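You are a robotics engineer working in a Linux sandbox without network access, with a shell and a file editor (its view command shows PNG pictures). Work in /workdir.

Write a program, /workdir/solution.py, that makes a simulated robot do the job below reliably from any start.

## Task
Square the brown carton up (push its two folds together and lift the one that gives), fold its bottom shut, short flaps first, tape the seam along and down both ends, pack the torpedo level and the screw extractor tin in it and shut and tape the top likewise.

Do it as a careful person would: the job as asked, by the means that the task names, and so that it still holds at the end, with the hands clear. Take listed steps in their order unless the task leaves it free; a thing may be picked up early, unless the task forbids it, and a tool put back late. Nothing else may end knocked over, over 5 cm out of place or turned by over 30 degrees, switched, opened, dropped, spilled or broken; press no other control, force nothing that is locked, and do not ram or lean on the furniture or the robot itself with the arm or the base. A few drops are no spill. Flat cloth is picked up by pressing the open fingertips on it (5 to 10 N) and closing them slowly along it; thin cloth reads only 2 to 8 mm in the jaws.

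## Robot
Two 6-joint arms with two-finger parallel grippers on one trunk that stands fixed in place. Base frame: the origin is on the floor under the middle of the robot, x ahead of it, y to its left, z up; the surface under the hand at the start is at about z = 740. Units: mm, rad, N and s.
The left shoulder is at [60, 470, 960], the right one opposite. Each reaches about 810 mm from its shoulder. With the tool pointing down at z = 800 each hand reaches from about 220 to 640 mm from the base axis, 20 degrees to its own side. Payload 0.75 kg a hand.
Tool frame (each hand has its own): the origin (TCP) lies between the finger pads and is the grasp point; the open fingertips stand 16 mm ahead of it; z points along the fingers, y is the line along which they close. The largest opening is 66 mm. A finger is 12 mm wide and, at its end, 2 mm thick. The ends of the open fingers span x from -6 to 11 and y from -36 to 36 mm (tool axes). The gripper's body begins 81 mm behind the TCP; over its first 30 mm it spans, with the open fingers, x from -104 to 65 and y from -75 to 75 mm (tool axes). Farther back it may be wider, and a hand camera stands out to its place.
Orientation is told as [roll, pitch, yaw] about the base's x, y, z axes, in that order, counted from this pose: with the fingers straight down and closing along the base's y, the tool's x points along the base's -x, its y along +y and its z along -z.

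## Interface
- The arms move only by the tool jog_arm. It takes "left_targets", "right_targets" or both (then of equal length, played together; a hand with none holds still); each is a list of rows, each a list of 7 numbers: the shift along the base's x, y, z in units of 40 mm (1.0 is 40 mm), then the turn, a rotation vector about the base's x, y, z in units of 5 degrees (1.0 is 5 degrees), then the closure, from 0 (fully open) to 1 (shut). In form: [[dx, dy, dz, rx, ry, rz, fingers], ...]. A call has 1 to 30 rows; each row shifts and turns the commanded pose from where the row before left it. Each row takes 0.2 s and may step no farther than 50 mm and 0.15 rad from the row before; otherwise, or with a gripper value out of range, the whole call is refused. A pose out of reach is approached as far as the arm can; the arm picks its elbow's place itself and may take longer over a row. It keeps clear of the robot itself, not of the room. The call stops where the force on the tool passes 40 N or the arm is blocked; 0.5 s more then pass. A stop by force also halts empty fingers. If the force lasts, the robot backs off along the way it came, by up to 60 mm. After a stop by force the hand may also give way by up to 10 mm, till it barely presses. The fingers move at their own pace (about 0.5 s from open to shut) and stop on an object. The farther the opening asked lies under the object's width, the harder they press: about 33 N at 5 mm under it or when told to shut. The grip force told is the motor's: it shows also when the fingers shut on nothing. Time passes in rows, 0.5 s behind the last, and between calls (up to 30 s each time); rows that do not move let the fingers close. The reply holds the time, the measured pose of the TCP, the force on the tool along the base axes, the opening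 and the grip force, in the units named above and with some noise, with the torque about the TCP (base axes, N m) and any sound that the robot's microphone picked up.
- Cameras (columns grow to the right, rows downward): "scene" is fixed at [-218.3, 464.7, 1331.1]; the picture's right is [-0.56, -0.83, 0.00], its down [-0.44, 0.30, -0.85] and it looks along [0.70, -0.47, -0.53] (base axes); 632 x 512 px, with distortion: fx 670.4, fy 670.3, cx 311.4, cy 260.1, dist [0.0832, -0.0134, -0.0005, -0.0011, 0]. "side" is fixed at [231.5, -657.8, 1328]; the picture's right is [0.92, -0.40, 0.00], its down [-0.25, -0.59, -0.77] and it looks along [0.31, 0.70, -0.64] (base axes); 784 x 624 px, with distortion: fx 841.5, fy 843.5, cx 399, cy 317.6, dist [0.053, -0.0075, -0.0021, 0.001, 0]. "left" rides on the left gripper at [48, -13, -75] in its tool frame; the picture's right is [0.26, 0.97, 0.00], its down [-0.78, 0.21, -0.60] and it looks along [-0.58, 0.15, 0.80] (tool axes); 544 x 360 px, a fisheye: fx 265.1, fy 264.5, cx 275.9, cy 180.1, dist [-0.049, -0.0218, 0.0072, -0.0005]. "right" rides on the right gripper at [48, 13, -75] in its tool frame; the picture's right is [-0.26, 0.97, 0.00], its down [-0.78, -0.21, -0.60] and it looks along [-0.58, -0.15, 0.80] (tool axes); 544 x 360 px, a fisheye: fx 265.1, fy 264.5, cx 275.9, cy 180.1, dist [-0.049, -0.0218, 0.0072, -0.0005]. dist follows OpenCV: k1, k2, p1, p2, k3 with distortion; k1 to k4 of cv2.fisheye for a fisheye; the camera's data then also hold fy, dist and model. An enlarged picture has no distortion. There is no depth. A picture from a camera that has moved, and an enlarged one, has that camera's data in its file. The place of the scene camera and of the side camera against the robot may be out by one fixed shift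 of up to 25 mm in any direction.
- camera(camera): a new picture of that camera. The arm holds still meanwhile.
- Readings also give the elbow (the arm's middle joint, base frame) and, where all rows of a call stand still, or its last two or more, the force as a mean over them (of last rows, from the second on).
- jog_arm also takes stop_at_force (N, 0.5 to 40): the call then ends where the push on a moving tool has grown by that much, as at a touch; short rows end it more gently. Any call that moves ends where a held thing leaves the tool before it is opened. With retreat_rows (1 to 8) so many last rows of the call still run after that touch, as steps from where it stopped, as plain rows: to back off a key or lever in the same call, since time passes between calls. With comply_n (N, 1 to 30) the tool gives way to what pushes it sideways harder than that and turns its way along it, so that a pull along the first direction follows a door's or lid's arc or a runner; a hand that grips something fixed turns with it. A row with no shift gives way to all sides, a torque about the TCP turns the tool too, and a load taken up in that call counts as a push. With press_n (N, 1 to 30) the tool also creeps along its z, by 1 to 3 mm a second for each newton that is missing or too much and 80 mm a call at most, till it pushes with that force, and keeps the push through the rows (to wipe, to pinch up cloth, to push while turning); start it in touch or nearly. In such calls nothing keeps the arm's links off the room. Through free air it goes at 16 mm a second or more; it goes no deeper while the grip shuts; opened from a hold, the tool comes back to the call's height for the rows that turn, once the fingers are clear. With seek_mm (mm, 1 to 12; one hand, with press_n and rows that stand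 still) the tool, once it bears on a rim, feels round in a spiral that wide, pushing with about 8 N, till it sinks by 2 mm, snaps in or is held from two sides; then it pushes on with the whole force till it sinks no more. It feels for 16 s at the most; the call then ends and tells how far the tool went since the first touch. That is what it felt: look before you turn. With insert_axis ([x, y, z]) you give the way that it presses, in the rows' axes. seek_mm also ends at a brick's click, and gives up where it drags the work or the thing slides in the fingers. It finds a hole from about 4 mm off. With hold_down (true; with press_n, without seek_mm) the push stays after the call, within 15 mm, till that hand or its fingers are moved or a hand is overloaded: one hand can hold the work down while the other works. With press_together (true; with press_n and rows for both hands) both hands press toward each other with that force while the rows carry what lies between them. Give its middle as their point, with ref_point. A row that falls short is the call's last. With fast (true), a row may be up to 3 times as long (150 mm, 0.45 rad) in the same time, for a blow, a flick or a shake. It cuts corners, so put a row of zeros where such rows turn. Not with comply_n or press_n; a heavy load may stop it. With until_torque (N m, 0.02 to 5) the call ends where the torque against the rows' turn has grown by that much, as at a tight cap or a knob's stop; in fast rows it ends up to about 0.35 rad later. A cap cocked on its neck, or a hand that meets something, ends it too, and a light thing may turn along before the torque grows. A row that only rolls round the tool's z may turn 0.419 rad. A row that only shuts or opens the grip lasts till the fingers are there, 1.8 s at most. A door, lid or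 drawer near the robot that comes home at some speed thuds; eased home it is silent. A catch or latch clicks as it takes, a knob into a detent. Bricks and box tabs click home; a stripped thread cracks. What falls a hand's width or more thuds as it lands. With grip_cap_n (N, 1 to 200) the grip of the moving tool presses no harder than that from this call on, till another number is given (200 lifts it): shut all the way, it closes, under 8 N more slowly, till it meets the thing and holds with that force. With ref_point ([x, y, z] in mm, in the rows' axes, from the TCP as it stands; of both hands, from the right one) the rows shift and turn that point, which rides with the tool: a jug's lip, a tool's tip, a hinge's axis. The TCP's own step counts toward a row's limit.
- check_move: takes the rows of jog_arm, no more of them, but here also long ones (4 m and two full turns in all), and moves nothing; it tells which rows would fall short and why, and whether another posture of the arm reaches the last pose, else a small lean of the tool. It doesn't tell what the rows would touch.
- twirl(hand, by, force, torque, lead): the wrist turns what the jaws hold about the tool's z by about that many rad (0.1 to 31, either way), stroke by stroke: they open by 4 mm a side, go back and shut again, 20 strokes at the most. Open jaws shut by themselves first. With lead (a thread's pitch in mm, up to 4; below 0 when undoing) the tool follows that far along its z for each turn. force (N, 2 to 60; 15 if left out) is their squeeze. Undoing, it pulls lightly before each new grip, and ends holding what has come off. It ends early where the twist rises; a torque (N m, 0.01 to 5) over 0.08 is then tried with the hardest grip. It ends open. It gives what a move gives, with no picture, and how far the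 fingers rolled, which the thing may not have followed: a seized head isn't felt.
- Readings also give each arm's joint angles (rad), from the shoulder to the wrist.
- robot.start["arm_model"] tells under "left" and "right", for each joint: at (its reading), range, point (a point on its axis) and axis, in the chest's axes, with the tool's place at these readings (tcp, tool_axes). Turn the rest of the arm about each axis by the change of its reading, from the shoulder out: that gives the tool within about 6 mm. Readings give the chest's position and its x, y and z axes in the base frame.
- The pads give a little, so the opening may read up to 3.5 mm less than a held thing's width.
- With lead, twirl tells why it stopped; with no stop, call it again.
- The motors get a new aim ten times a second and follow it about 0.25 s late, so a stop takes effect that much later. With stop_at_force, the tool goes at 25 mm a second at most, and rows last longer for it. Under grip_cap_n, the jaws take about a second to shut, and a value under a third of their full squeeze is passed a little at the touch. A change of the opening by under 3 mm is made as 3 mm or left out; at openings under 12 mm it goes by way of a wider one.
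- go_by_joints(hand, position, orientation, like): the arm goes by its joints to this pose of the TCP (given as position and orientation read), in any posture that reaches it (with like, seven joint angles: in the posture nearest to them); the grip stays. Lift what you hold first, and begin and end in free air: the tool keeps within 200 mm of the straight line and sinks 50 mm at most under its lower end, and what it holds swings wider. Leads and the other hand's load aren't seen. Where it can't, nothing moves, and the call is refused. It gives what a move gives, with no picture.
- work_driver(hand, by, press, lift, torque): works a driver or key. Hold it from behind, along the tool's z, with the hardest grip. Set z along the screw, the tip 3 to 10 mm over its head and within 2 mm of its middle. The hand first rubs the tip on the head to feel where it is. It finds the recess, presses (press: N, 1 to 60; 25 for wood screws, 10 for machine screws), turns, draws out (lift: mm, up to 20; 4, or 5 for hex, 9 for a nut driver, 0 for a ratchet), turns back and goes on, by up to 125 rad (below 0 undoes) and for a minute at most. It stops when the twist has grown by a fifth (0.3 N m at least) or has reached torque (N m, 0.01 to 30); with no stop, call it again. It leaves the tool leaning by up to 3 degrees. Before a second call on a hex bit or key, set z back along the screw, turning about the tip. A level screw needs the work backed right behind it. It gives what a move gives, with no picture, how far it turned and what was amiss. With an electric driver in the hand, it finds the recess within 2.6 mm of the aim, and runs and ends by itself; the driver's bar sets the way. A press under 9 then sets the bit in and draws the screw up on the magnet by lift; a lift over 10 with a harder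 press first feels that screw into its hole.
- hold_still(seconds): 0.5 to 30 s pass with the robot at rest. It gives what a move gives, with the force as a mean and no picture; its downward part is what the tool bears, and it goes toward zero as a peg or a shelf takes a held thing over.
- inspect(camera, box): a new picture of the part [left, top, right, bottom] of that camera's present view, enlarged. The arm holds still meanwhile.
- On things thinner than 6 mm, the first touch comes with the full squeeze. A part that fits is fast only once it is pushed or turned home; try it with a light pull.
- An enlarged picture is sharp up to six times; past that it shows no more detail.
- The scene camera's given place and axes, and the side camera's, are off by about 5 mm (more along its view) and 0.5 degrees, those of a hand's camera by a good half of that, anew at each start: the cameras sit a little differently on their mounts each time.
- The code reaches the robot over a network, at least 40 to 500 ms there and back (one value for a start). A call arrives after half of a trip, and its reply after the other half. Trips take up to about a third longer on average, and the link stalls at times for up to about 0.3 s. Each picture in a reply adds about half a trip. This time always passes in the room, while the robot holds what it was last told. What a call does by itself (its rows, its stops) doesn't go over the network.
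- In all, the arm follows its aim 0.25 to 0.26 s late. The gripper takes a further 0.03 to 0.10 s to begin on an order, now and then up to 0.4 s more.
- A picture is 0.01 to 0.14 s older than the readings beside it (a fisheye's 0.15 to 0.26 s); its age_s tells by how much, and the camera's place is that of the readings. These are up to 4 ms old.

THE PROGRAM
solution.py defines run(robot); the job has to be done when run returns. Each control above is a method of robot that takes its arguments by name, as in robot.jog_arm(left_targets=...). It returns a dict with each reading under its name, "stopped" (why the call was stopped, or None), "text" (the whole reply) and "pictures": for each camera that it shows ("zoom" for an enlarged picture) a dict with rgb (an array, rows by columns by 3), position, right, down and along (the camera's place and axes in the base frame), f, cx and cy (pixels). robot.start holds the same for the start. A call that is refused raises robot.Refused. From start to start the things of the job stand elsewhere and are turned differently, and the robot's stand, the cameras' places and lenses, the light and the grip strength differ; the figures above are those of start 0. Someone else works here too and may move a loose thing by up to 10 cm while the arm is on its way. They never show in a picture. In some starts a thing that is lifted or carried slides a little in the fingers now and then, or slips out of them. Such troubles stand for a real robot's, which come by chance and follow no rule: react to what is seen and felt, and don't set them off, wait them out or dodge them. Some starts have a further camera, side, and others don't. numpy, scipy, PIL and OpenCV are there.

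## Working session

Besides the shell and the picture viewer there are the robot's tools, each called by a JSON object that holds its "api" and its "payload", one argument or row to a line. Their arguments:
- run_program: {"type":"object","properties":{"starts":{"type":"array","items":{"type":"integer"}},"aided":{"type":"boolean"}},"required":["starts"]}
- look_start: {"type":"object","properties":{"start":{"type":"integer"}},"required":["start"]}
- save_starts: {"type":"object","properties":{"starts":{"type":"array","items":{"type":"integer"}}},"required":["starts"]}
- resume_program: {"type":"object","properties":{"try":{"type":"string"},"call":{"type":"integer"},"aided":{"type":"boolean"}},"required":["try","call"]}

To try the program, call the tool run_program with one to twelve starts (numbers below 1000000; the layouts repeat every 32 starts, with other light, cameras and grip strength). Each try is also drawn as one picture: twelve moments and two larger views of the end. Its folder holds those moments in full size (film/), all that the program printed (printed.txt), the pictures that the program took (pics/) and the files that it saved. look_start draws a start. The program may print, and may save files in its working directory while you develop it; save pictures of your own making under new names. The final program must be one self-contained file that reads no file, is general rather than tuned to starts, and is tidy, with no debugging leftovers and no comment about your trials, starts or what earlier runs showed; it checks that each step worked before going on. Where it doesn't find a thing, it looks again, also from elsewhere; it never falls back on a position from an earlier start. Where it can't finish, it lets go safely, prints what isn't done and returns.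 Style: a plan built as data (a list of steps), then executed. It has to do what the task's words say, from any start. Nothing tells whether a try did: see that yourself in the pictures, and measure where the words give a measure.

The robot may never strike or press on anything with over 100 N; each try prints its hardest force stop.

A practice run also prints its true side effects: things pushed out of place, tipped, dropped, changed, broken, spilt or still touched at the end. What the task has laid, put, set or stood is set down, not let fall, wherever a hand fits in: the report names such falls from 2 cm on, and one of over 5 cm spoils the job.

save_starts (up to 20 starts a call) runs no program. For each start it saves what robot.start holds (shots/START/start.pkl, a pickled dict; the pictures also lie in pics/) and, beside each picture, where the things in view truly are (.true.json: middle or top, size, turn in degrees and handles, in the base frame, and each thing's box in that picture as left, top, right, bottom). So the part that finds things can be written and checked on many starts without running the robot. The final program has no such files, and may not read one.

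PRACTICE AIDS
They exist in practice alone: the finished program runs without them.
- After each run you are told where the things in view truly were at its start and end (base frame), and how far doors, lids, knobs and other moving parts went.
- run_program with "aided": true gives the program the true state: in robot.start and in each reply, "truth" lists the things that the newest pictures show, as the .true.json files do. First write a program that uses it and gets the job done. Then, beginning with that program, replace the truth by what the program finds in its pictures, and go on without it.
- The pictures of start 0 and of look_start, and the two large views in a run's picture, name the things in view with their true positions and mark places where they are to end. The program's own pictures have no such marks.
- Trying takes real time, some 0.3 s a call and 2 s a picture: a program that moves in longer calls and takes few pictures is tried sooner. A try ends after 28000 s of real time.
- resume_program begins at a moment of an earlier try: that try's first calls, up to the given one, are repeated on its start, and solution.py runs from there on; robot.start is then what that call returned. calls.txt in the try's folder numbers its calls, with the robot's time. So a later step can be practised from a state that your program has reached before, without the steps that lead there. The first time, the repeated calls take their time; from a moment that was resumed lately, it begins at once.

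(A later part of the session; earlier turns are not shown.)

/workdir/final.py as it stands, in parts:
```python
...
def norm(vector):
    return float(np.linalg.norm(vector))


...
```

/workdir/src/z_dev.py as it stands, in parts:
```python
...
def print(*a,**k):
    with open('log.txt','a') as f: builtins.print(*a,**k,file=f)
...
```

```bash
cd /workdir && cat tools/ctx.sh; W=230 tools/ctx.sh 084_start17 TROUBLE 16 8 1 | cut -c1-230
```

```text
# ctx.sh run_start pattern before [after] [nth]
cd /workdir; grep -E -m${5:-1} -B${3:-8} -A${4:-1} "$2" runs/$1/log.txt | tail -$((${3:-8}+${4:-1}+1)) | sed -E 's/tilt 90 wall [0-9]+//; s/; the commanded.*//' | cut -c1-${W:-200}
m square:45 #80 | r(422 -64 886) e(9 -5 2) F(-14 -20 13) w65
m square:46 #81 | r(418 -181 965) e(5 1 -10) F(-1 0 -8) w66
m is_square:1 #82 | l(405 125 994) e(-1 2 3) F(-10 6 0) w66 | r(402 -293 997) e(-2 -1 6) F(13 1 -2) w66
  see is_square:1 (410 -123 1 6 0 0 0 0) share 0.89 [0.87 0.91] n 233 RUMMAGED 0.34
   true (410 -123) 1 z742 tilt 0 wall 84 bottom 0 0 0 0 top 0 0 1 0 #84
m is_square:1 #85 | l(407 84 990) e(-1 0 -2) F(-10 8 1) w66 | r(414 -329 995) e(2 2 4) F(-12 2 -1) w66
  see is_square:1 (410 -123 1 6 0 0 0 0) share 0.84 [0.84 0.84] n 201
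   true (410 -123) 1 z742 tilt 0 wall 84 bottom 0 0 0 0 top 0 0 1 0 #87
STEP 6 stand the carton bottom up t=152/195
m stand:4/is_square:1 #88 | l(408 83 992) e(0 -1 0) F(-8 5 -2) w66 | r(413 -332 992) e(0 -1 1) F(-11 3 -2) w66
  see stand:4/is_square:1 (410 -123 1 6 0 0 0 0) share 0.85 [0.87 0.82] n 199
   true (410 -123) 1 z742 tilt 0 wall 84 bottom 0 0 0 0 top 0 0 1 0 #90
m stand:7 #91 | l(378 33 860) e(-1 1 -1) F(-7 6 8) w66 | r(378 -299 862) e(-4 -2 1) F(-8 1 7) w66
m stand:8 #92 | r(383 -297 860) e(0 0 -1) F(-8 0 7) w66
m stand:9/clamp:1 #93 | l(383 10 861) e(5 5 0) F(-11 20 10) w66 | r(384 -274 860) e(2 -4 -1) F(7 -12 -8) w66
m stand:9/clamp:2 #94 | l(384 10 861) e(5 5 0) F(-2 1 0) w66 | r(384 -275 860) e(2 -5 -1) F(0 0 -1) w66 TEXT stopped in row 3 (left hand): the force on the tool passed its limit at 40 N (the readings are from after the 
TROUBLE stopped in row 3 (left hand): the force on the tool passed its limit at 40 N (the readings are from after the stop); the
   true (415 -133) -0 z742 tilt 0 wall 90 bottom 0 0 0 0 top 0 0 1 0 #95
Trouble in the step 'stand the carton bottom up': stopped in row 3 (left hand): the force on the tool passed its limit at 40 N (the readings are from after the stop)
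m let_go:10 #96 | l(383 40 869) e(-1 0 -7) F(8 -8 -11) w66 | r(384 -304 872) e(0 1 -3) F(9 0 -11) w66
m let_go:14 #97 | l(390 37 1021) e(7 -3 1) F(0 0 -8) w66
m let_go:14 #98 | r(386 -305 1021) e(2 -1 1) F(-1 1 -8) w66
m let_go:19 #99 | l(469 311 1434) e(5 -1 10) F(2 -1 -7) w66
m let_go:19 #100 | l(441 471 1133) e(-8 1 -1) F(8 1 1) w66
m let_go:19 #101 | l(377 330 1043) e(-3 0 3) F(1 0 5) w66
```

View /workdir/runs/084_start17/film.png

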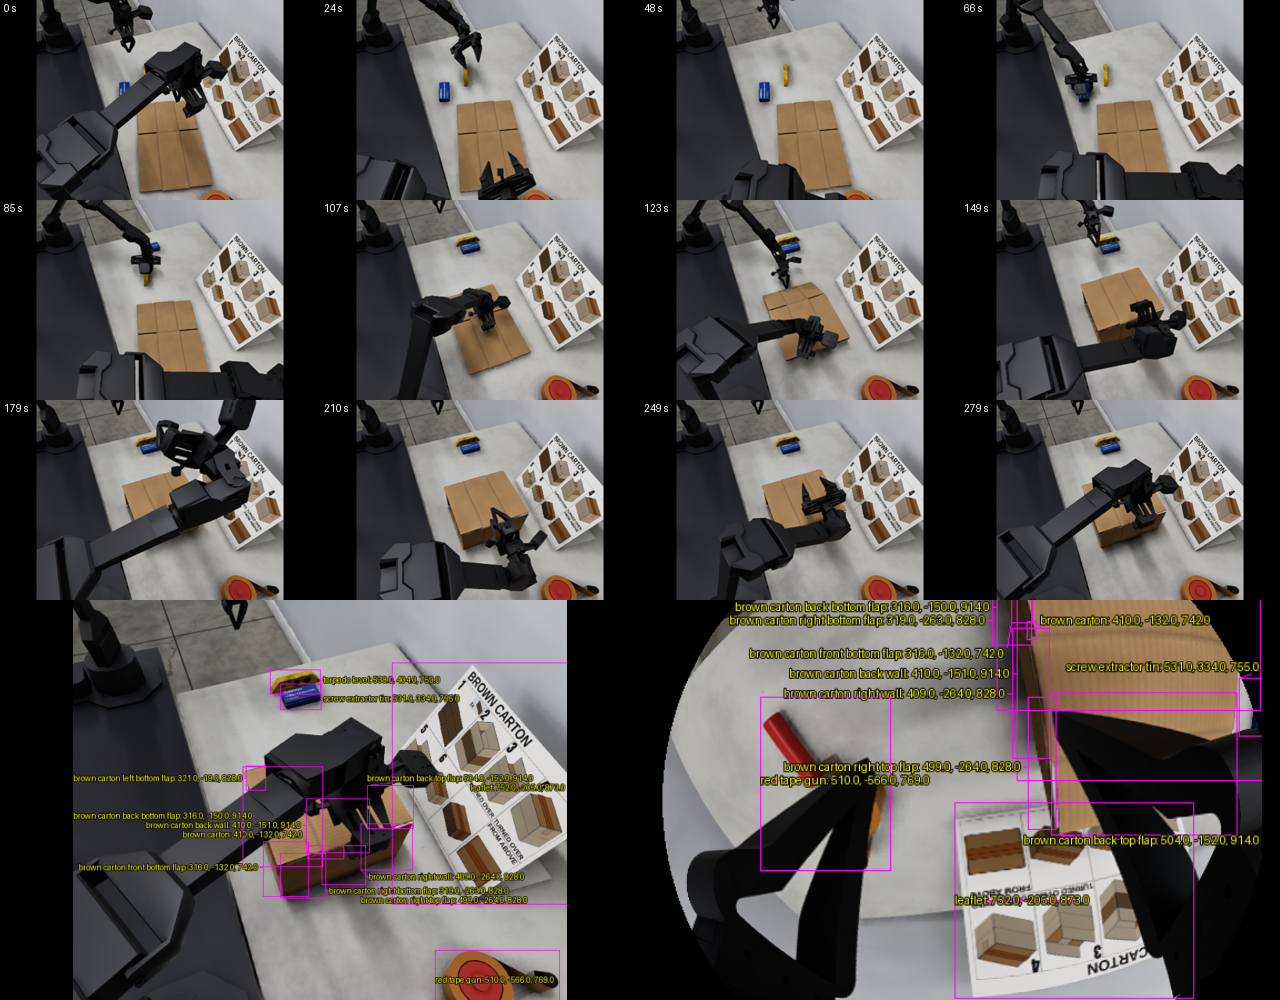

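```bash
cd /workdir && cat > tools/forces.py <<'E'
import sys,glob,re,collections,numpy as np
D=collections.defaultdict(list)
for k in sys.argv[2:]:
    for f in glob.glob(f'runs/{k}_start*/log.txt'):
        step=''
        for l in open(f):
            if l.startswith('STEP'): step=l.split()[1]
            if not l.startswith('m '): continue
            w=l.split()[1]
            for h,e,F in re.findall(r'\| ([lr])\([^)]*\) e\(([^)]*)\)(?:\([^)]*\))? F\(([^)]*)\)',l):
                D[(int(step or 0),w,h)].append((np.linalg.norm([float(x) for x in F.split()]),f.split('/')[1],e,F))
for k in sorted(D):
    v=sorted(D[k]); 
    if v[-1][0]>float(sys.argv[1]): print(k,'n',len(v),'med %.0f max %.0f'%(v[len(v)//2][0],v[-1][0]),v[-1][1:], 'medF',v[len(v)//2][2:])
E
python3 tools/forces.py 31 084; grep -n -A14 "Trouble in" runs/084_start17/log.txt | sed -n 15,80p | cut -c1-200 | grep -v "^--" | tail -42
```

```text
(6, 'stand:11', 'r') n 10 med 30 max 31 ('084_start0', '3 -7 -4', '-8 -30 3') medF ('4 -7 -3', '-9 -28 3')
(6, 'stand:9/clamp:2', 'l') n 12 med 29 max 39 ('084_start17', '5 5 0', '-11 35 13') medF ('1 3 -1', '-6 27 8')
(8, 'swivel:11', 'r') n 9 med 32 max 36 ('084_start5', '4 -3 -2', '34 2 13') medF ('4 -3 -1', '30 1 12')
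(8, 'swivel:9', 'l') n 27 med 31 max 34 ('084_start3', '0 -2 -3', '-18 28 -4') medF ('0 -1 -2', '-16 27 0')
(9, 'long_flaps:17', 'l') n 2 med 33 max 33 ('084_start30', '2 3 0', '3 -10 31') medF ('2 3 0', '3 -10 31')
(9, 'long_flaps:28', 'l') n 9 med 30 max 39 ('084_start26', '10 4 0', '8 -15 35') medF ('9 4 1', '6 -6 29')
(11, 'tape:23', 'r') n 10 med 29 max 33 ('084_start30', '-12 13 -6', '32 7 1') medF ('-13 16 -9', '28 6 0')
(11, 'tape:25', 'r') n 10 med 25 max 33 ('084_start27', '-20 25 20', '-24 -11 -20') medF ('-14 24 8', '-20 -7 -14')
(11, 'tape:26', 'r') n 10 med 30 max 31 ('084_start27', '4 4 4', '27 13 9') medF ('4 2 -3', '26 11 9')
(11, 'tape:32', 'l') n 10 med 28 max 34 ('084_start27', '-5 -1 1', '12 -9 30') medF ('-5 -2 2', '7 -6 26')
(14, 'swivel:6/clamp:2', 'l') n 10 med 25 max 34 ('084_start27', '-3 -3 -1', '-21 27 -4') medF ('-2 -2 0', '-17 17 5')
(14, 'swivel:6/clamp:2', 'r') n 10 med 15 max 32 ('084_start5', '3 -4 0', '30 4 11') medF ('4 -4 -2', '-1 -15 -1')
(15, 'turn_over:15', 'l') n 9 med 29 max 34 ('084_start7', '4 1 7', '-12 28 15') medF ('1 -1 3', '-9 26 10')
(15, 'turn_over:15', 'r') n 9 med 28 max 35 ('084_start7', '5 -1 8', '-14 -28 16') medF ('3 -4 6', '-8 -25 11')
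(16, 'pack:11', 'l') n 10 med 25 max 31 ('084_start7', '-2 2 -14', '19 -24 -5') medF ('0 -1 0', '-16 19 -4')
(16, 'pack:9', 'l') n 9 med 27 max 32 ('084_start27', '2 1 6', '-19 24 -10') medF ('0 0 5', '-14 21 -10')
(17, 'pack:9', 'l') n 9 med 26 max 32 ('084_start27', '2 1 6', '-19 24 -10') medF ('-1 -1 4', '-14 21 -8')
(18, 'short_flaps:6/clamp:2', 'l') n 9 med 30 max 32 ('084_start21', '2 3 -1', '-10 28 11') medF ('0 3 0', '-10 26 10')
(18, 'short_flaps:6/clamp:2', 'r') n 9 med 30 max 33 ('084_start30', '-2 -2 -1', '-11 -29 10') medF ('1 -4 -1', '-10 -27 8')
(19, 'stands_at:1', 'r') n 10 med 7 max 31 ('084_start30', '4 0 4', '28 13 3') medF ('5 2 3', '0 0 -7')
(19, 'swivel:11', 'r') n 10 med 22 max 33 ('084_start7', '3 -4 0', '31 3 10') medF ('1 2 -1', '20 -2 8')
(19, 'swivel:6/clamp:2', 'l') n 10 med 29 max 31 ('084_start27', '3 2 -2', '-14 28 1') medF ('3 2 -1', '-12 26 2')
(19, 'swivel:9', 'l') n 30 med 33 max 36 ('084_start30', '2 0 -5', '-19 31 0') medF ('2 1 -3', '-17 28 1')
(20, 'long_flaps:17', 'l') n 1 med 32 max 32 ('084_start27', '0 3 -1', '-1 -7 31') medF ('0 3 -1', '-1 -7 31')
(20, 'long_flaps:28', 'l') n 9 med 32 max 35 ('084_start5', '6 4 -1', '8 -17 30') medF ('11 5 -2', '6 -5 31')
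(22, 'tape:32', 'l') n 9 med 23 max 32 ('084_start27', '-2 -3 0', '16 -14 24') medF ('-3 -3 2', '1 0 23')
108-m stand:7 #108 | l(384 23 863) e(-1 0 2) F(-8 6 7) w66 | r(386 -305 863) e(1 1 2) F(-9 0 5) w66
114:Trouble in the step 'stand the carton bottom up': stopped in row 3 (left hand): the force on the tool passed its limit at 40 N (the readings are from after the stop); the commanded pose is now the
115-m let_go:10 #113 | l(389 29 868) e(0 0 -8) F(9 -8 -11) w66 | r(384 -314 873) e(0 1 -4) F(9 1 -11) w66
116-m let_go:14 #114 | l(394 27 1023) e(5 -1 3) F(0 0 -7) w66
117-m let_go:14 #115 | r(387 -316 1020) e(3 -1 0) F(0 0 -8) w66
118-m let_go:19 #116 | l(475 311 1429) e(8 0 8) F(4 -1 -2) w66
119-m let_go:19 #117 | l(440 468 1134) e(-9 -2 0) F(10 1 3) w66
120-m let_go:19 #118 | l(376 333 1041) e(-4 3 1) F(1 1 5) w66
121-m let_go:19 #119 | r(383 -270 1305) e(5 2 0) F(0 0 -8) w66
122-m let_go:19 #120 | r(445 -471 1133) e(-3 -1 -1) F(14 0 8) w66
123-m let_go:19 #121 | r(378 -332 1043) e(-2 -2 3) F(2 0 6) w66
124-STEP 6 stand the carton bottom up t=220/255
125-m stand:4/is_square:1 #122 | l(415 75 987) e(0 0 -4) F(-11 8 0) w66 | r(413 -340 991) e(-2 0 0) F(2 0 6) w66
126-  see stand:4/is_square:1 (419 -144 -1 6 0 0 0 0) share 0.89 [0.89 0.89] n 219
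127-   true (419 -144) -1 z742 tilt 0 wall 84 bottom 0 0 0 0 top 0 0 1 0 #124
128-m stand:7 #125 | l(390 11 862) e(-1 -1 1) F(-7 6 8) w66 | r(386 -317 863) e(0 0 2) F(-7 1 7) w66
136:Trouble in the step 'stand the carton bottom up': stopped in row 5 (right hand): the force on the tool passed its limit at 40 N (the readings are from after the stop); the commanded pose is now th
137-m let_go:10 #132 | l(445 153 938) e(2 0 1) F(12 -4 -8) w66 | r(436 -188 963) e(1 1 -7) F(11 4 -7) w66
138-m let_go:14 #133 | l(448 152 1021) e(3 -1 1) F(0 0 -8) w66
139-m let_go:14 #134 | r(438 -189 1022) e(1 -1 2) F(-1 0 -8) w66
140-m let_go:19 #135 | l(445 279 1366) e(7 1 6) F(2 -2 -6) w66
141-m let_go:19 #136 | l(441 468 1134) e(-7 -2 0) F(12 1 5) w66
142-m let_go:19 #137 | l(377 332 1044) e(-3 2 4) F(1 1 6) w66
143-m let_go:19 #138 | r(425 -273 1356) e(5 1 2) F(1 0 -6) w66
144-m let_go:19 #139 | r(444 -471 1136) e(-4 -1 2) F(13 0 6) w66
145-m let_go:19 #140 | r(374 -332 1041) e(-6 -2 1) F(3 -1 6) w66
146-STEP 6 stand the carton bottom up t=258/288
147-m stands:2 #141 | l(398 188 988) e(-2 0 -3) F(1 0 6) w66 | r(401 -226 990) e(1 2 -1) F(2 1 5) w66
148-  see stands:2 (450 -143 -1 0 94 77 94 90) share 0.34 [0.35 0.33] n 114 RUMMAGED 0.02
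149-   true (413 -143) -0 z742 tilt 0 wall 84 bottom 0 0 0 0 top 0 0 1 0 #143
150-TROUBLE the carton is not to be seen
152:Trouble in the step 'stand the carton bottom up': the carton is not to be seen
153-m let_go:10 #145 | l(401 210 1018) e(3 -2 -3) F(1 -1 -9) w66 | r(405 -251 1020) e(4 -1 -2) F(0 2 -9) w66
154-m let_go:19 #146 | l(505 315 1262) e(5 0 2) F(2 0 -6) w66
155-m let_go:19 #147 | l(444 468 1134) e(-4 -2 0) F(11 0 3) w66
156-m let_go:19 #148 | l(378 334 1044) e(-2 4 4) F(0 0 6) w66
157-m let_go:19 #149 | r(489 -308 1252) e(5 1 1) F(-1 2 -8) w66
158-m let_go:19 #150 | r(444 -473 1133) e(-4 -3 -1) F(12 0 4) w66
159-m let_go:19 #151 | r(380 -328 1045) e(0 2 5) F(1 0 4) w66
160-Not done: stand the carton bottom up; fold the bottom's short flaps; turn the carton to tape its bottom; fold the bottom's long flaps; take the tape gun for the bottom; tape the bottom; lay the ta
161-END t=279/307 troubles 4
```

```bash
cd /workdir && sed -n 108,135p runs/084_start17/log.txt | cut -c1-170; for s in 0 7 26 27 3 5 12 21 30; do echo == $s; grep -E "^m stand:(9|10|11|13|14)" runs/084_start$s/log.txt | cut -c1-140; done
```

```text
m stand:7 #108 | l(384 23 863) e(-1 0 2) F(-8 6 7) w66 | r(386 -305 863) e(1 1 2) F(-9 0 5) w66
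m stand:8 #109 | r(386 -306 860) e(1 1 -1) F(-8 3 7) w66
m stand:9/clamp:1 #110 | l(387 -1 862) e(2 4 1) F(-12 20 10) w65 | r(384 -284 861) e(-1 -5 0) F(8 -11 -10) w66
m stand:9/clamp:2 #111 | l(390 -1 862) e(5 3 1) F(-2 1 1) w66 | r(385 -285 862) e(0 -6 1) F(-1 0 0) w66 TEXT stopped in row 3 (left hand): the force on the tool passed it
TROUBLE stopped in row 3 (left hand): the force on the tool passed its limit at 40 N (the readings are from after the stop); the
   true (419 -144) -1 z742 tilt 0 wall 90 bottom 0 0 0 0 top 0 0 1 0 #112
Trouble in the step 'stand the carton bottom up': stopped in row 3 (left hand): the force on the tool passed its limit at 40 N (the readings are from after the stop); the
m let_go:10 #113 | l(389 29 868) e(0 0 -8) F(9 -8 -11) w66 | r(384 -314 873) e(0 1 -4) F(9 1 -11) w66
m let_go:14 #114 | l(394 27 1023) e(5 -1 3) F(0 0 -7) w66
m let_go:14 #115 | r(387 -316 1020) e(3 -1 0) F(0 0 -8) w66
m let_go:19 #116 | l(475 311 1429) e(8 0 8) F(4 -1 -2) w66
m let_go:19 #117 | l(440 468 1134) e(-9 -2 0) F(10 1 3) w66
m let_go:19 #118 | l(376 333 1041) e(-4 3 1) F(1 1 5) w66
m let_go:19 #119 | r(383 -270 1305) e(5 2 0) F(0 0 -8) w66
m let_go:19 #120 | r(445 -471 1133) e(-3 -1 -1) F(14 0 8) w66
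m let_go:19 #121 | r(378 -332 1043) e(-2 -2 3) F(2 0 6) w66
STEP 6 stand the carton bottom up t=220/255
m stand:4/is_square:1 #122 | l(415 75 987) e(0 0 -4) F(-11 8 0) w66 | r(413 -340 991) e(-2 0 0) F(2 0 6) w66
  see stand:4/is_square:1 (419 -144 -1 6 0 0 0 0) share 0.89 [0.89 0.89] n 219
   true (419 -144) -1 z742 tilt 0 wall 84 bottom 0 0 0 0 top 0 0 1 0 #124
m stand:7 #125 | l(390 11 862) e(-1 -1 1) F(-7 6 8) w66 | r(386 -317 863) e(0 0 2) F(-7 1 7) w66
m stand:9/clamp:1 #126 | l(394 -10 861) e(3 5 0) F(-11 17 8) w66 | r(388 -294 863) e(2 -4 2) F(-9 -9 9) w65
m stand:9/clamp:2 #127 | l(396 -10 861) e(5 5 0) F(-11 35 13) w65 | r(388 -294 862) e(2 -4 1) F(-8 -26 10) w65
m stand:10 #128 | l(396 -9 954) e(5 6 -4) F(12 -8 -8) w66 | r(389 -294 958) e(3 -4 0) F(10 -1 -8) w66
m stand:11 #129 | l(444 122 956) e(11 5 1)(4 0 0) F(3 -2 2) w66 | r(431 -160 958) e(-2 -3 3)(-3 -1 1) F(-12 -5 4) w66
m stand:13 #130 | l(443 123 920) e(10 5 14)(4 0 -1) F(5 -2 -6) w66 | r(435 -160 954) e(2 -2 48) F(0 -1 2) w66 TEXT stopped in row 5 (right hand): the force on the tool pa
TROUBLE stopped in row 5 (right hand): the force on the tool passed its limit at 40 N (the readings are from after the stop); th
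   true (414 -132) -0 z742 tilt 1 wall 91 bottom 0 0 0 0 top 0 0 1 0 #131
== 0
m stand:9/clamp:1 #93 | l(382 37 860) e(5 3 -1) F(-9 15 8) w65 | r(370 -244 861) e(1 -3 0) F(-3 -10 -6) w66
m stand:9/clamp:2 #94 | l(384 37 860) e(6 3 -1) F(-10 32 9) w65 | r(371 -244 861) e(2 -3 0) F(1 -25 -8) w66
m stand:10 #95 | l(385 37 947) e(7 3 -11) F(10 18 -10) w66 | r(371 -244 957) e(3 -4 -1) F(7 -26 -8) w66
m stand:11 #96 | l(439 119 954) e(6 2 -1) F(-11 26 4) w66 | r(436 -164 951) e(3 -7 -4) F(-8 -30 3) w66
m stand:13 #97 | l(438 120 907) e(5 3 1) F(-10 26 8) w66 | r(435 -162 908) e(2 -5 2) F(-9 -26 10) w66
m stand:14 #98 | l(411 126 940) e(11 3 4) F(-8 24 9) w64 | r(409 -168 943) e(9 -5 7) F(-5 -22 14) w63
== 7
m stand:9/clamp:1 #93 | l(385 37 863) e(2 4 2) F(-9 14 8) w66 | r(374 -245 861) e(0 -3 0) F(-6 -9 1) w66
m stand:9/clamp:2 #94 | l(386 36 863) e(3 3 2) F(-6 26 7) w66 | r(375 -245 861) e(1 -3 0) F(-6 -24 -2) w66
m stand:10 #95 | l(387 36 949) e(4 3 -9) F(11 13 -10) w66 | r(376 -244 957) e(1 -2 -1) F(8 -19 -8) w66
m stand:11 #96 | l(436 118 957) e(3 1 2) F(-5 21 4) w66 | r(435 -163 951) e(2 -6 -4) F(-11 -27 4) w66
m stand:13 #97 | l(436 121 910) e(3 4 4) F(-10 26 8) w66 | r(437 -161 910) e(4 -3 4) F(-10 -23 12) w66
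m stand:14 #98 | l(408 126 945) e(8 3 9) F(-8 24 11) w64 | r(406 -166 939) e(6 -3 4) F(-9 -21 12) w64
== 26
m stand:9/clamp:1 #109 | l(386 28 862) e(2 6 1) F(-8 9 7) w66 | r(379 -254 863) e(2 -1 2) F(-7 -4 7) w66
m stand:9/clamp:2 #110 | l(387 27 862) e(3 5 1) F(-7 27 6) w66 | r(379 -253 863) e(2 -1 2) F(-6 -20 8) w65
m stand:10 #111 | l(388 27 951) e(4 5 -7) F(9 16 -9) w66 | r(380 -254 957) e(3 -1 -1) F(8 -22 -7) w65
m stand:11 #112 | l(437 120 955) e(4 2 0) F(0 19 3) w66 | r(436 -163 949) e(3 -5 -6) F(-10 -28 2) w66
m stand:13 #113 | l(437 122 912) e(4 5 6) F(-9 25 8) w66 | r(437 -160 910) e(4 -2 4) F(-8 -23 12) w66
m stand:14 #114 | l(408 127 944) e(8 4 8) F(-8 23 10) w64 | r(409 -166 942) e(9 -3 6) F(-8 -20 14) w63
== 27
m stand:9/clamp:1 #165 | l(383 31 862) e(2 3 1) F(-10 13 8) w66 | r(378 -248 860) e(0 -1 -1) F(-2 -6 -5) w66
m stand:9/clamp:2 #166 | l(383 31 862) e(2 3 1) F(-6 27 7) w65 | r(379 -248 861) e(1 -1 0) F(-7 -20 -3) w66
m stand:10 #167 | l(385 29 947) e(3 1 -11) F(12 12 -11) w65 | r(378 -250 955) e(0 -3 -3) F(11 -19 -8) w66
m stand:11 #168 | l(436 119 955) e(3 2 0) F(-7 21 4) w66 | r(433 -161 950) e(0 -4 -5) F(-11 -26 4) w66
m stand:13 #169 | l(434 121 912) e(1 3 6) F(-12 25 10) w66 | r(436 -160 914) e(3 -2 8) F(-9 -21 16) w66
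m stand:14 #170 | l(407 126 943) e(7 3 8) F(-7 21 10) w64 | r(406 -165 941) e(6 -2 5) F(-9 -20 16) w63
== 3
m stand:9/clamp:1 #112 | l(383 32 861) e(1 3 0) F(-8 12 8) w66 | r(378 -247 864) e(0 -1 3) F(-8 -5 8) w66
m stand:9/clamp:2 #113 | l(384 31 861) e(2 2 0) F(-11 32 11) w65 | r(379 -248 863) e(1 -2 2) F(-9 -23 10) w65
m stand:10 #114 | l(383 31 947) e(1 2 -11) F(12 12 -11) w66 | r(379 -247 955) e(1 -1 -3) F(11 -19 -10) w66
m stand:11 #115 | l(437 118 954) e(4 1 -1) F(-5 21 5) w66 | r(433 -161 951) e(0 -4 -4) F(-11 -26 4) w66
m stand:13 #116 | l(436 120 908) e(3 3 2) F(-10 25 8) w66 | r(436 -160 910) e(3 -2 4) F(-10 -27 11) w66
m stand:14 #117 | l(407 125 941) e(7 2 6) F(-10 26 11) w64 | r(408 -166 944) e(8 -3 8) F(-10 -23 16) w62
== 5
m stand:9/clamp:1 #102 | l(385 38 862) e(2 3 1) F(-6 12 8) w66 | r(375 -241 862) e(0 -1 1) F(-9 -4 9) w66
m stand:9/clamp:2 #103 | l(386 37 861) e(3 3 0) F(-6 26 7) w65 | r(376 -241 862) e(1 0 1) F(-6 -21 7) w66
m stand:10 #104 | l(388 37 952) e(5 3 -6) F(12 11 -9) w65 | r(378 -241 956) e(3 0 -2) F(11 -17 -8) w66
m stand:11 #105 | l(438 119 956) e(5 1 1) F(-4 20 4) w66 | r(436 -161 950) e(3 -3 -5) F(-12 -26 3) w66
m stand:13 #106 | l(437 121 909) e(4 4 3) F(-8 25 7) w66 | r(436 -159 910) e(3 -1 4) F(-11 -25 12) w66
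m stand:14 #107 | l(408 126 942) e(8 3 6) F(-7 22 9) w65 | r(408 -165 943) e(8 -2 8) F(-7 -18 13) w64
== 12
m stand:9/clamp:1 #106 | l(402 28 862) e(2 3 1) F(-10 14 9) w66 | r(380 -253 863) e(1 -3 2) F(-7 -8 8) w65
m stand:9/clamp:2 #107 | l(404 28 862) e(4 3 1) F(-10 31 9) w66 | r(381 -253 862) e(2 -3 1) F(-6 -26 9) w65
m stand:10 #108 | l(405 27 944) e(6 3 -14) F(12 16 -13) w66 | r(382 -253 960) e(3 -3 2) F(6 -22 -8) w65
m stand:11 #109 | l(437 119 945) e(4 2 -10) F(11 17 -8) w66 | r(436 -164 952) e(3 -6 -3) F(-11 -28 4) w66
m stand:13 #110 | l(436 121 908) e(3 3 2) F(-10 28 8) w66 | r(438 -162 909) e(5 -5 3) F(-9 -26 11) w66
m stand:14 #111 | l(408 126 942) e(8 3 7) F(-9 27 10) w64 | r(410 -168 943) e(10 -5 7) F(-8 -24 13) w63
== 21
m stand:9/clamp:1 #142 | l(378 35 861) e(3 4 0) F(-10 17 10) w65 | r(393 -247 863) e(2 -4 2) F(5 -8 5) w66
m stand:9/clamp:2 #143 | l(379 34 861) e(3 3 0) F(-12 31 10) w65 | r(393 -248 863) e(2 -4 2) F(5 -24 5) w66
m stand:10 #144 | l(380 33 946) e(4 2 -12) F(8 16 -12) w66 | r(396 -248 956) e(4 -4 -2) F(11 -23 -7) w66
m stand:11 #145 | l(436 118 954) e(3 1 -1) F(-13 26 4) w66 | r(437 -165 952) e(4 -7 -3) F(-9 -28 3) w66
m stand:13 #146 | l(434 119 908) e(1 2 2) F(-12 25 8) w66 | r(437 -163 909) e(4 -6 3) F(-9 -24 9) w66
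m stand:14 #147 | l(407 125 941) e(7 2 5) F(-10 24 10) w64 | r(409 -168 943) e(9 -5 7) F(-8 -23 14) w63
== 30
m stand:9/clamp:1 #108 | l(385 30 861) e(1 3 0) F(-8 10 7) w66 | r(376 -250 862) e(0 -2 1) F(-6 -3 -2) w66
m stand:9/clamp:2 #109 | l(385 30 860) e(1 3 -1) F(-6 27 8) w65 | r(377 -250 862) e(1 -2 1) F(-2 -20 -4) w66
m stand:10 #110 | l(387 30 952) e(3 3 -6) F(12 10 -8) w65 | r(377 -251 956) e(1 -3 -2) F(10 -18 -10) w66
m stand:11 #111 | l(435 119 953) e(2 2 -2) F(0 18 4) w66 | r(432 -162 950) e(-1 -4 -5) F(-12 -27 4) w66
m stand:13 #112 | l(437 123 909) e(4 6 3) F(-10 26 9) w66 | r(434 -158 911) e(1 0 5) F(-10 -22 14) w66
m stand:14 #113 | l(409 127 942) e(9 4 6) F(-8 22 10) w64 | r(404 -164 941) e(4 -1 5) F(-7 -17 13) w64
```

```bash
cd /workdir && W=170 tools/ctx.sh 084_start30 TROUBLE 6 2 1; echo; W=170 tools/ctx.sh 084_start30 TROUBLE 8 2 2; echo ==27; W=170 tools/ctx.sh 084_start27 "CHECK" 34 2 1; echo; W=170 tools/ctx.sh 084_start27 TROUBLE 12 2 1
```

```text
m long_flaps:22 #145 | r(291 -195 1064) e(-1 0 0) F(2 1 6) w0
m long_flaps:23 #146 | l(323 -10 930) e(3 -1 3) F(0 5 5) w66
m long_flaps:24 #147 | r(358 -141 954) e(-5 8 6) F(0 5 12) w0
m long_flaps:25 #148 | r(358 -142 948) e(-6 6 0) F(6 7 23) w0
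m long_flaps:27 #149 | l(325 -73 955) e(8 1 6) F(5 -4 10) w66
m long_flaps:28 #150 | l(324 -72 948) e(7 2 0) F(-2 5 0) w66 TEXT stopped in row 3 (left hand): the force on the tool passed its limit at 40 N (the readings are from afte
TROUBLE stopped in row 3 (left hand): the force on the tool passed its limit at 40 N (the readings are from after the stop); the
   true (392 -106) 65 z876  bottom 90 90 90 89 top 0 0 3 0 #151
Trouble in the step 'fold the bottom's long flaps': stopped in row 3 (left hand): the force on the tool passed its limit at 40 N (the readings are from after the stop)

  tape right ###
STEP 14 turn the carton back t=418/493
m swivel:2/stands_at:1 #217 | l(270 -50 1025) e(-3 2 -6)(3 -1 0) F(6 -25 6) w66 | r(521 -137 1050) e(-1 -2 19) F(-8 -4 -2) w66 WARN {'right beyond': 2}
  see swivel:2/stands_at:1 (389 -101 67 -1 83 93 79 90) share 0.74 [0.74 0.73] n 121
   true (387 -100) 67 z876  bottom 90 90 90 90 top 0 0 0 2 #219
m swivel:5 #220 | l(286 -54 945) e(0 5 8) F(0 -4 5) w66 | r(501 -133 932) e(1 2 -5) F(-5 -4 5) w66 WARN {'right beyond': 10}
m swivel:6/clamp:1 #221 | l(291 -68 939) e(-8 -4 1) F(-10 20 0) w66 | r(490 -136 932) e(4 -5 -5) F(19 8 3) w66
m swivel:6/clamp:2 #222 | l(291 -68 938) e(-8 -4 1) F(-3 11 -3) w66 | r(488 -137 933) e(3 -6 -4) F(5 3 2) w66 TEXT stopped in row 3 (right hand): the force on the tool pa
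TROUBLE stopped in row 3 (right hand): the force on the tool passed its limit at 40 N (the readings are from after the stop); th
   true (382 -111) 68 z876  bottom 90 90 90 90 top 0 0 2 -2 #223
Trouble in the step 'turn the carton back': stopped in row 3 (right hand): the force on the tool passed its limit at 40 N (the readings are from after the stop)
==27
STEP 5 square the carton up t=142/174
m square:40 #98 | l(402 78 799) e(-4 2 -2) F(4 -2 4) w0 | r(397 -377 824) e(-6 -4 5) F(11 5 -5) w66
m square:40 #99 | l(407 75 800) e(1 0 -1) F(-11 7 5) w0 | r(405 -373 820) e(2 0 0) F(-9 -2 4) w66
m square:40 #100 | l(406 77 753) e(0 2 4) F(-12 10 13) w0 | r(402 -376 771) e(-1 -3 2) F(0 2 2) w66
m square:40 #101 | l(411 65 753) e(5 5 4) F(-9 14 12) w0 | r(403 -337 768) e(-1 -12 -1) F(-9 -17 5) w66
m square:40 #102 | r(404 -331 838) e(1 -21 -6) F(-2 -22 -8) w66
  APART 409.8 -0.6
m square:40 #103 | r(401 -375 769) e(-2 -2 0) F(6 4 -5) w66
m square:40 #104 | l(402 80 793) e(-5 4 -9) F(10 -9 -10) w0 | r(406 -373 820) e(2 1 0) F(-1 -1 -8) w66
m square:40 #105 | l(406 75 802) e(0 -1 1) F(-2 2 -7) w0 | r(402 -374 820) e(-1 0 0) F(12 3 -7) w66
m square:40 #106 | l(409 74 757) e(2 -1 8) F(-8 7 7) w0 | r(401 -376 772) e(-2 -2 2) F(-4 -1 3) w66
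m square:40 #107 | l(414 63 760) e(8 3 7) F(-7 15 9) w0 | r(404 -339 771) e(1 -15 1) F(-11 -21 15) w66
m square:40 #108 | r(403 -329 838) e(0 -20 -6)(-3 1 0) F(-2 -20 -9) w66
  APART 408.7 -0.7
m square:40 #109 | r(401 -375 769) e(-2 -1 -1) F(9 5 -6) w66
m square:40 #110 | l(410 73 801) e(3 -3 0) F(10 -9 -10) w0 | r(405 -372 820) e(2 0 1) F(0 -3 -8) w66
m square:40 #111 | l(406 75 801) e(-1 0 -1) F(11 -9 -9) w0
m square:40 #112 | r(403 -371 819) e(0 2 1) F(9 2 -5) w66
m square:40 #113 | l(408 76 757) e(2 1 8) F(-10 6 7) w0 | r(402 -375 770) e(-1 -3 1) F(3 2 3) w66
m square:40 #114 | l(408 61 763) e(2 1 9) F(-9 8 6) w0 | r(403 -323 768) e(0 -2 -1) F(-9 -6 5) w66
m square:40 #115 | r(404 -309 842) e(0 -1 -2) F(0 -2 -8) w66
  APART 392.4 -10.4
m square:40 #116 | r(406 -166 923) e(2 -1 -3) F(-8 -11 -2) w66
m square:42 #117 | r(407 -167 903) e(-3 -7 -24)(-3 2 0) F(-11 -10 -2) w66
m square:43 #118 | r(413 -159 909) e(-1 -4 -24) F(-14 -12 -2) w66
m square:44 #119 | l(411 208 987) e(5 -2 6) F(-1 -1 -7) w0
m square:45 #120 | r(413 -60 864) e(-1 -4 -20) F(-15 -20 -1) w66
m square:46 #121 | r(419 -179 964) e(5 -1 -10) F(-1 -1 -8) w66
m is_square:1 #122 | l(407 127 994) e(1 0 3) F(-11 7 -2) w66 | r(401 -288 996) e(-4 0 5) F(13 0 -1) w66
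  see is_square:1 (414 -45 -2 88 0 0 0 0) share 0.90 [0.89 0.92] n 263 RUMMAGED 0.11
   true (415 -45) -3 z742 tilt 0 wall 2 bottom 0 0 0 0 top 0 0 0 0 #124
m is_square:1 #125 | l(424 162 992) e(1 -1 1) F(-13 3 -1) w66 | r(406 -253 994) e(0 -1 2) F(4 0 0) w66
  see is_square:1 (414 -44 -2 88 0 0 0 0) share 0.89 [0.87 0.9 ] n 226
   true (415 -45) -3 z742 tilt 0 wall 2 bottom 0 0 0 0 top 0 0 0 0 #127
CHECK FAILED
   true (415 -45) -3 z742 tilt 0 wall 2 bottom 0 0 0 0 top 0 0 0 0 #128
Trouble in the step 'square the carton up': the check shows that it has not worked

m tape:16 #399 | r(511 -399 1195) e(-9 -3 3)(0 6 1) F(7 0 -5) w22
m tape:16 #400 | r(564 -190 1081) e(-5 4 2) F(-18 -8 -10) w22
  gun (-3 0 -2 52) 0.87/66 -> inhand (3 0 -3)(0 2 0)
   true (409 -112) 63 z792  bottom 90 90 90 90 top 90 90 90 90 | inhand (5 -3 -3)(0 2 0) roller (4 -157 41) lean 5 side 2 steer -0 #401
m tape:20 #402 | r(588 -212 979) e(-5 -7 0) F(3 2 2) w22
m tape:21 #403 | r(586 -197 979) e(1 4 0) F(-20 -8 -7) w22
m tape:23 #404 | r(558 -180 959) e(-14 14 -20)(-1 2 3) F(27 4 -6) w24 TEXT heard: rip
m tape:24 #405 | r(559 -176 1009) e(-12 18 -12)(0 1 4) F(6 -3 -14) w24 TEXT heard: rip, snap, rip
m tape:25 #406 | r(560 -171 1055) e(-11 23 -6)(1 2 3) F(-6 -4 -10) w24 TEXT heard: rip
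m tape:26 #407 | r(553 -186 1052) e(9 -6 -5) F(25 6 3) w22
m tape:27 #408 | r(545 -189 1031) e(0 -9 -12) F(8 -3 0) w24 TEXT heard: rip
m tape:28 #409 | r(491 -168 1013) e(24 -30 -25)(-7 -7 6) F(-4 -8 -4) w30 TEXT heard: snap TEXT stopped in row 12 (right hand): the arm was blocked
TROUBLE stopped in row 12 (right hand): the arm was blocked
   true (400 -117) 59 z792  bottom 90 90 90 90 top 90 90 90 90 | inhand (15 68 64)(-17 -15 16) roller (-74 -147 -28) lean 20 side -22 steer -22 #410
Trouble in the step 'tape the top': stopped in row 12 (right hand): the arm was blocked
```

```bash
cd /workdir && echo ==21; W=190 tools/ctx.sh 084_start21 TROUBLE 22 14 2;  echo ==7; W=190 tools/ctx.sh 084_start7 TROUBLE 3 22 1; echo; W=190 tools/ctx.sh 084_start7 TROUBLE 18 3 3
```

```text
==21
  find e gun (660 -587) 12 w22 ['0.59/48', '1.00/26', '0.15/12', '0.54/14', '0.21/21', '0.89/24'] err (-3 -1) -0.7 tilt 0
STEP 2 put the tin aside t=64/99
m park:5/take:10 #38 | l(570 151 887) e(-2 3 -2) F(-16 11 0) w66
  find r tin (600 138) -19 w52 ['0.91/41'] err (-1 1) -0.2 tilt 0
m park:5/take:15 #40 | l(589 143 811) e(-2 1 -1) F(-18 10 3) w66
m park:5/take:16 #41 | l(592 141 813) e(1 -1 1) F(-18 12 1) w66
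  again r tin (-1 0 0) 0.74/29 err (-1 1) -0.4 tilt 0
m park:5/take:20 #43 | l(597 140 763) e(-3 1 -1) F(-18 10 5) w66
m park:5/take:23 #44 | l(598 139 763) e(1 0 0) F(-7 4 4) w52
m park:5/bring:2 #45 | l(546 204 797) e(6 -9 -7) F(-6 2 -2) w0 TEXT stopped in row 8 (left hand): the held thing left the tool
TROUBLE stopped in row 8 (left hand): the held thing left the tool
   true (472 -162) 19 z742 tilt 0 wall 2 bottom 0 0 0 0 top 0 ? 0 0 #46
Trouble in the step 'put the tin aside': stopped in row 8 (left hand): the held thing left the tool
m let_go:10 #47 | l(538 208 832) e(0 1 -8) F(16 -8 -5) w66 | r(472 -596 960) e(0 0 -9) F(-1 0 -7) w66
m let_go:14 #48 | l(543 204 1022) e(6 -4 2) F(0 0 -5) w66
m let_go:14 #49 | r(474 -596 1020) e(2 -1 0) F(-1 0 -8) w66
m let_go:19 #50 | l(381 330 1050) e(1 0 10) F(13 -6 2) w66
m let_go:19 #51 | r(376 -331 1044) e(-4 -1 4) F(12 5 4) w66
STEP 2 put the tin aside t=87/122
m park:5/take:10 #52 | l(544 204 890) e(-4 2 -4) F(-20 11 -2) w66
  find r tin (581 162) -22 w52 ['0.89/48'] err (-2 1) -0.0 tilt 0
m park:5/take:12 #54 | l(547 202 902) e(2 -2 2) F(10 -4 0) w66
TROUBLE the screw extractor tin can't be gripped where it lies
   true (472 -162) 19 z742 tilt 0 wall 2 bottom 0 0 0 0 top 0 ? 0 0 #55
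Trouble in the step 'put the tin aside': the screw extractor tin can't be gripped where it lies
m let_go:10 #56 | l(546 203 941) e(-1 1 -6) F(-16 8 -5) w66 | r(377 -329 1093) e(2 2 4) F(-9 -6 -8) w66
m let_go:14 #57 | l(530 212 1005) e(-16 9 -15) F(1 0 -7) w66 WARN {'left beyond': 24}
m let_go:19 #58 | l(379 332 1052) e(-1 2 12) F(13 -5 4) w66
m let_go:19 #59 | r(379 -332 1036) e(-1 -2 -4) F(2 2 6) w66
STEP 2 put the tin aside t=98/134
m park:5/take:10 #60 | l(562 170 888) e(-4 2 -5) F(-18 10 0) w66
  find r tin (581 162) -22 w52 ['0.89/49'] err (-1 1) 0.0 tilt 0
m park:5/take:15 #62 | l(575 165 813) e(-1 1 0) F(-20 10 2) w66
  again r tin (0 0 0) 0.85/34 err (-1 2) -0.4 tilt 0
m park:5/take:20 #64 | l(580 162 764) e(-2 0 0) F(-19 12 4) w66
m park:5/take:23 #65 | l(581 161 764) e(1 -1 0) F(-10 6 3) w52
m park:5/bring:2 #66 | l(548 211 790) e(-3 4 -14) F(18 -10 -8) w52
==7
m lay_gun_down:2/put_back:4 #174 | r(483 -607 1202) e(8 -2 -1) F(16 0 3) w22
m lay_gun_down:2/put_back:4 #175 | r(584 -397 1314) e(6 0 -16)(-2 6 0) F(2 1 -8) w22
m lay_gun_down:2/put_back:4 #176 | r(532 -574 960) e(62 21 117)(-6 -15 6) F(-3 1 -1) w0 TEXT heard: thud TEXT stopped in row 13 (right hand): the held thing left the tool
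TROUBLE stopped in row 13 (right hand): the held thing left the tool
   true (384 -101) 64 z876  bottom 91 91 ? 90 top ? ? ? 2 #177
Trouble in the step 'lay the tape gun down after the bottom': stopped in row 13 (right hand): the held thing left the tool
m let_go:10 #178 | l(381 332 1101) e(1 1 0) F(-11 4 -8) w66 | r(509 -578 992) e(0 -1 -2) F(11 -3 -3) w66
m let_go:14 #179 | r(510 -579 1019) e(1 -1 -1) F(2 0 -8) w66
m let_go:19 #180 | l(379 331 1035) e(-1 1 -5) F(13 -5 4) w66
m let_go:19 #181 | r(380 -328 1050) e(0 2 10) F(-11 -6 -7) w66
STEP 12 lay the tape gun down after the bottom t=379/444
m lay_gun_down:4/shift_gun:3/take:10 #182 | r(528 -571 910) e(-5 1 -9) F(-16 4 -1) w66
  find e gun (678 -807) -32 w22 ['0.77/68', '0.86/32', '0.28/21', '0.49/18', '0.40/30', '0.64/34'] err (0 -4) -0.0 tilt 0
m lay_gun_down:4/shift_gun:3/take:10 #184 | r(542 -683 916) e(5 -1 -3) F(-19 7 -4) w66
  find e gun (678 -806) -32 w22 ['0.56/44', '1.00/22', '0.17/13', '0.27/6', '0.25/25', '1.00/22'] err (-1 -3) -0.0 tilt 0
m lay_gun_down:4/shift_gun:3/take:15 #186 | r(532 -679 820) e(-5 2 3) F(2 0 4) w66
m lay_gun_down:4/shift_gun:3/take:16 #187 | r(537 -680 817) e(1 1 0) F(-15 7 2) w66
  again e gun (7 -4 -1) 0.60/39 err (7 -7) -1.2 tilt 0
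m lay_gun_down:4/shift_gun:3/take:20 #189 | r(535 -681 767) e(-2 -1 0) F(5 -1 4) w52
m lay_gun_down:4/shift_gun:3/take:23 #190 | r(535 -682 766) e(0 0 -1) F(0 0 6) w22
m lay_gun_down:4/shift_gun:7/bring:2 #191 | r(466 -593 772) e(-4 2 -7) F(14 -6 -11) w22
m lay_gun_down:4/shift_gun:7/bring:3/set_down:3 #192 | r(472 -593 770) e(2 2 6) F(4 -2 0) w22
m lay_gun_down:4/shift_gun:7/bring:3/set_down:4/release:4 #193 | r(472 -593 770) e(0 0 0) F(-1 0 2) w48
m lay_gun_down:4/shift_gun:7/bring:3/set_down:6 #194 | r(479 -595 899) e(8 -2 -2) F(-1 1 -7) w48
m lay_gun_down:4/shift_gun:7/bring:3/set_down:7 #195 | r(470 -598 920) e(0 -3 1) F(0 0 -7) w66
  find e gun (665 -587) 12 w22 ['0.66/49', '1.00/24', '0.21/16', '0.56/14', '0.23/23', '0.96/24'] err (1 -3) -0.5 tilt 0

m tape:37 #359 | r(190 28 916) e(14 -10 -9) F(-5 -7 1) w23 TEXT heard: rip, snap, rip
m tape:38 #360 | r(237 1 967) e(6 -3 -2) F(-5 16 -4) w23
m tape:39 #361 | r(182 21 1084) e(-1 4 -9) F(2 -7 -11) w22 TEXT heard: snap
m tape:41 #362 | l(407 -28 911) e(-1 -3 -12) F(0 0 -8) w66
m tape:42 #363 | l(383 329 1058) e(3 -1 18)(2 0 -2) F(13 -7 4) w66
STEP 23 lay the tape gun down after the top t=724/908
m lay_gun_down:2/put_back:4 #364 | r(540 -601 1256) e(13 -2 2) F(3 1 -10) w22
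m lay_gun_down:2/put_back:4 #365 | r(582 -394 1317) e(4 3 -13)(-2 7 0) F(5 2 -6) w22
m lay_gun_down:2/put_back:4 #366 | r(557 -550 1018) e(87 45 175)(-8 -21 9) F(-3 2 -1) w0 TEXT heard: thud TEXT stopped in row 11 (right hand): the held thing left the tool
TROUBLE stopped in row 11 (right hand): the held thing left the tool
   true ? z792  bottom ? ? ? ? top ? 90 ? ? #367
Trouble in the step 'lay the tape gun down after the top': stopped in row 11 (right hand): the held thing left the tool
m let_go:10 #368 | l(383 328 1102) e(2 -2 -2) F(-11 5 -8) w66 | r(534 -555 1047) e(1 -1 -3) F(13 -4 -2) w66
m let_go:19 #369 | l(379 332 1039) e(-1 2 -1) F(13 -5 4) w66
m let_go:19 #370 | r(379 -329 1053) e(-1 1 13) F(-11 -6 -7) w66
STEP 23 lay the tape gun down after the top t=749/929
m lay_gun_down:4/shift_gun:3/take:10 #371 | r(561 -545 910) e(-2 2 -9) F(-18 3 0) w66
  find e gun (749 -419) 112 w22 ['0.44/25', '0.66/59', '0.43/27', '0.33/31', '0.58/29', '0.22/24'] err (-4 1) 0.0 tilt 0
TROUBLE the tape gun can't be gripped where it lies
   true ? z792  bottom ? 90 ? ? top ? 90 90 90 #373
Trouble in the step 'lay the tape gun down after the top': the tape gun can't be gripped where it lies
m let_go:10 #374 | l(381 332 1085) e(2 0 2) F(-4 0 -6) w66 | r(563 -547 946) e(2 -1 -9) F(-1 -1 -8) w66
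```

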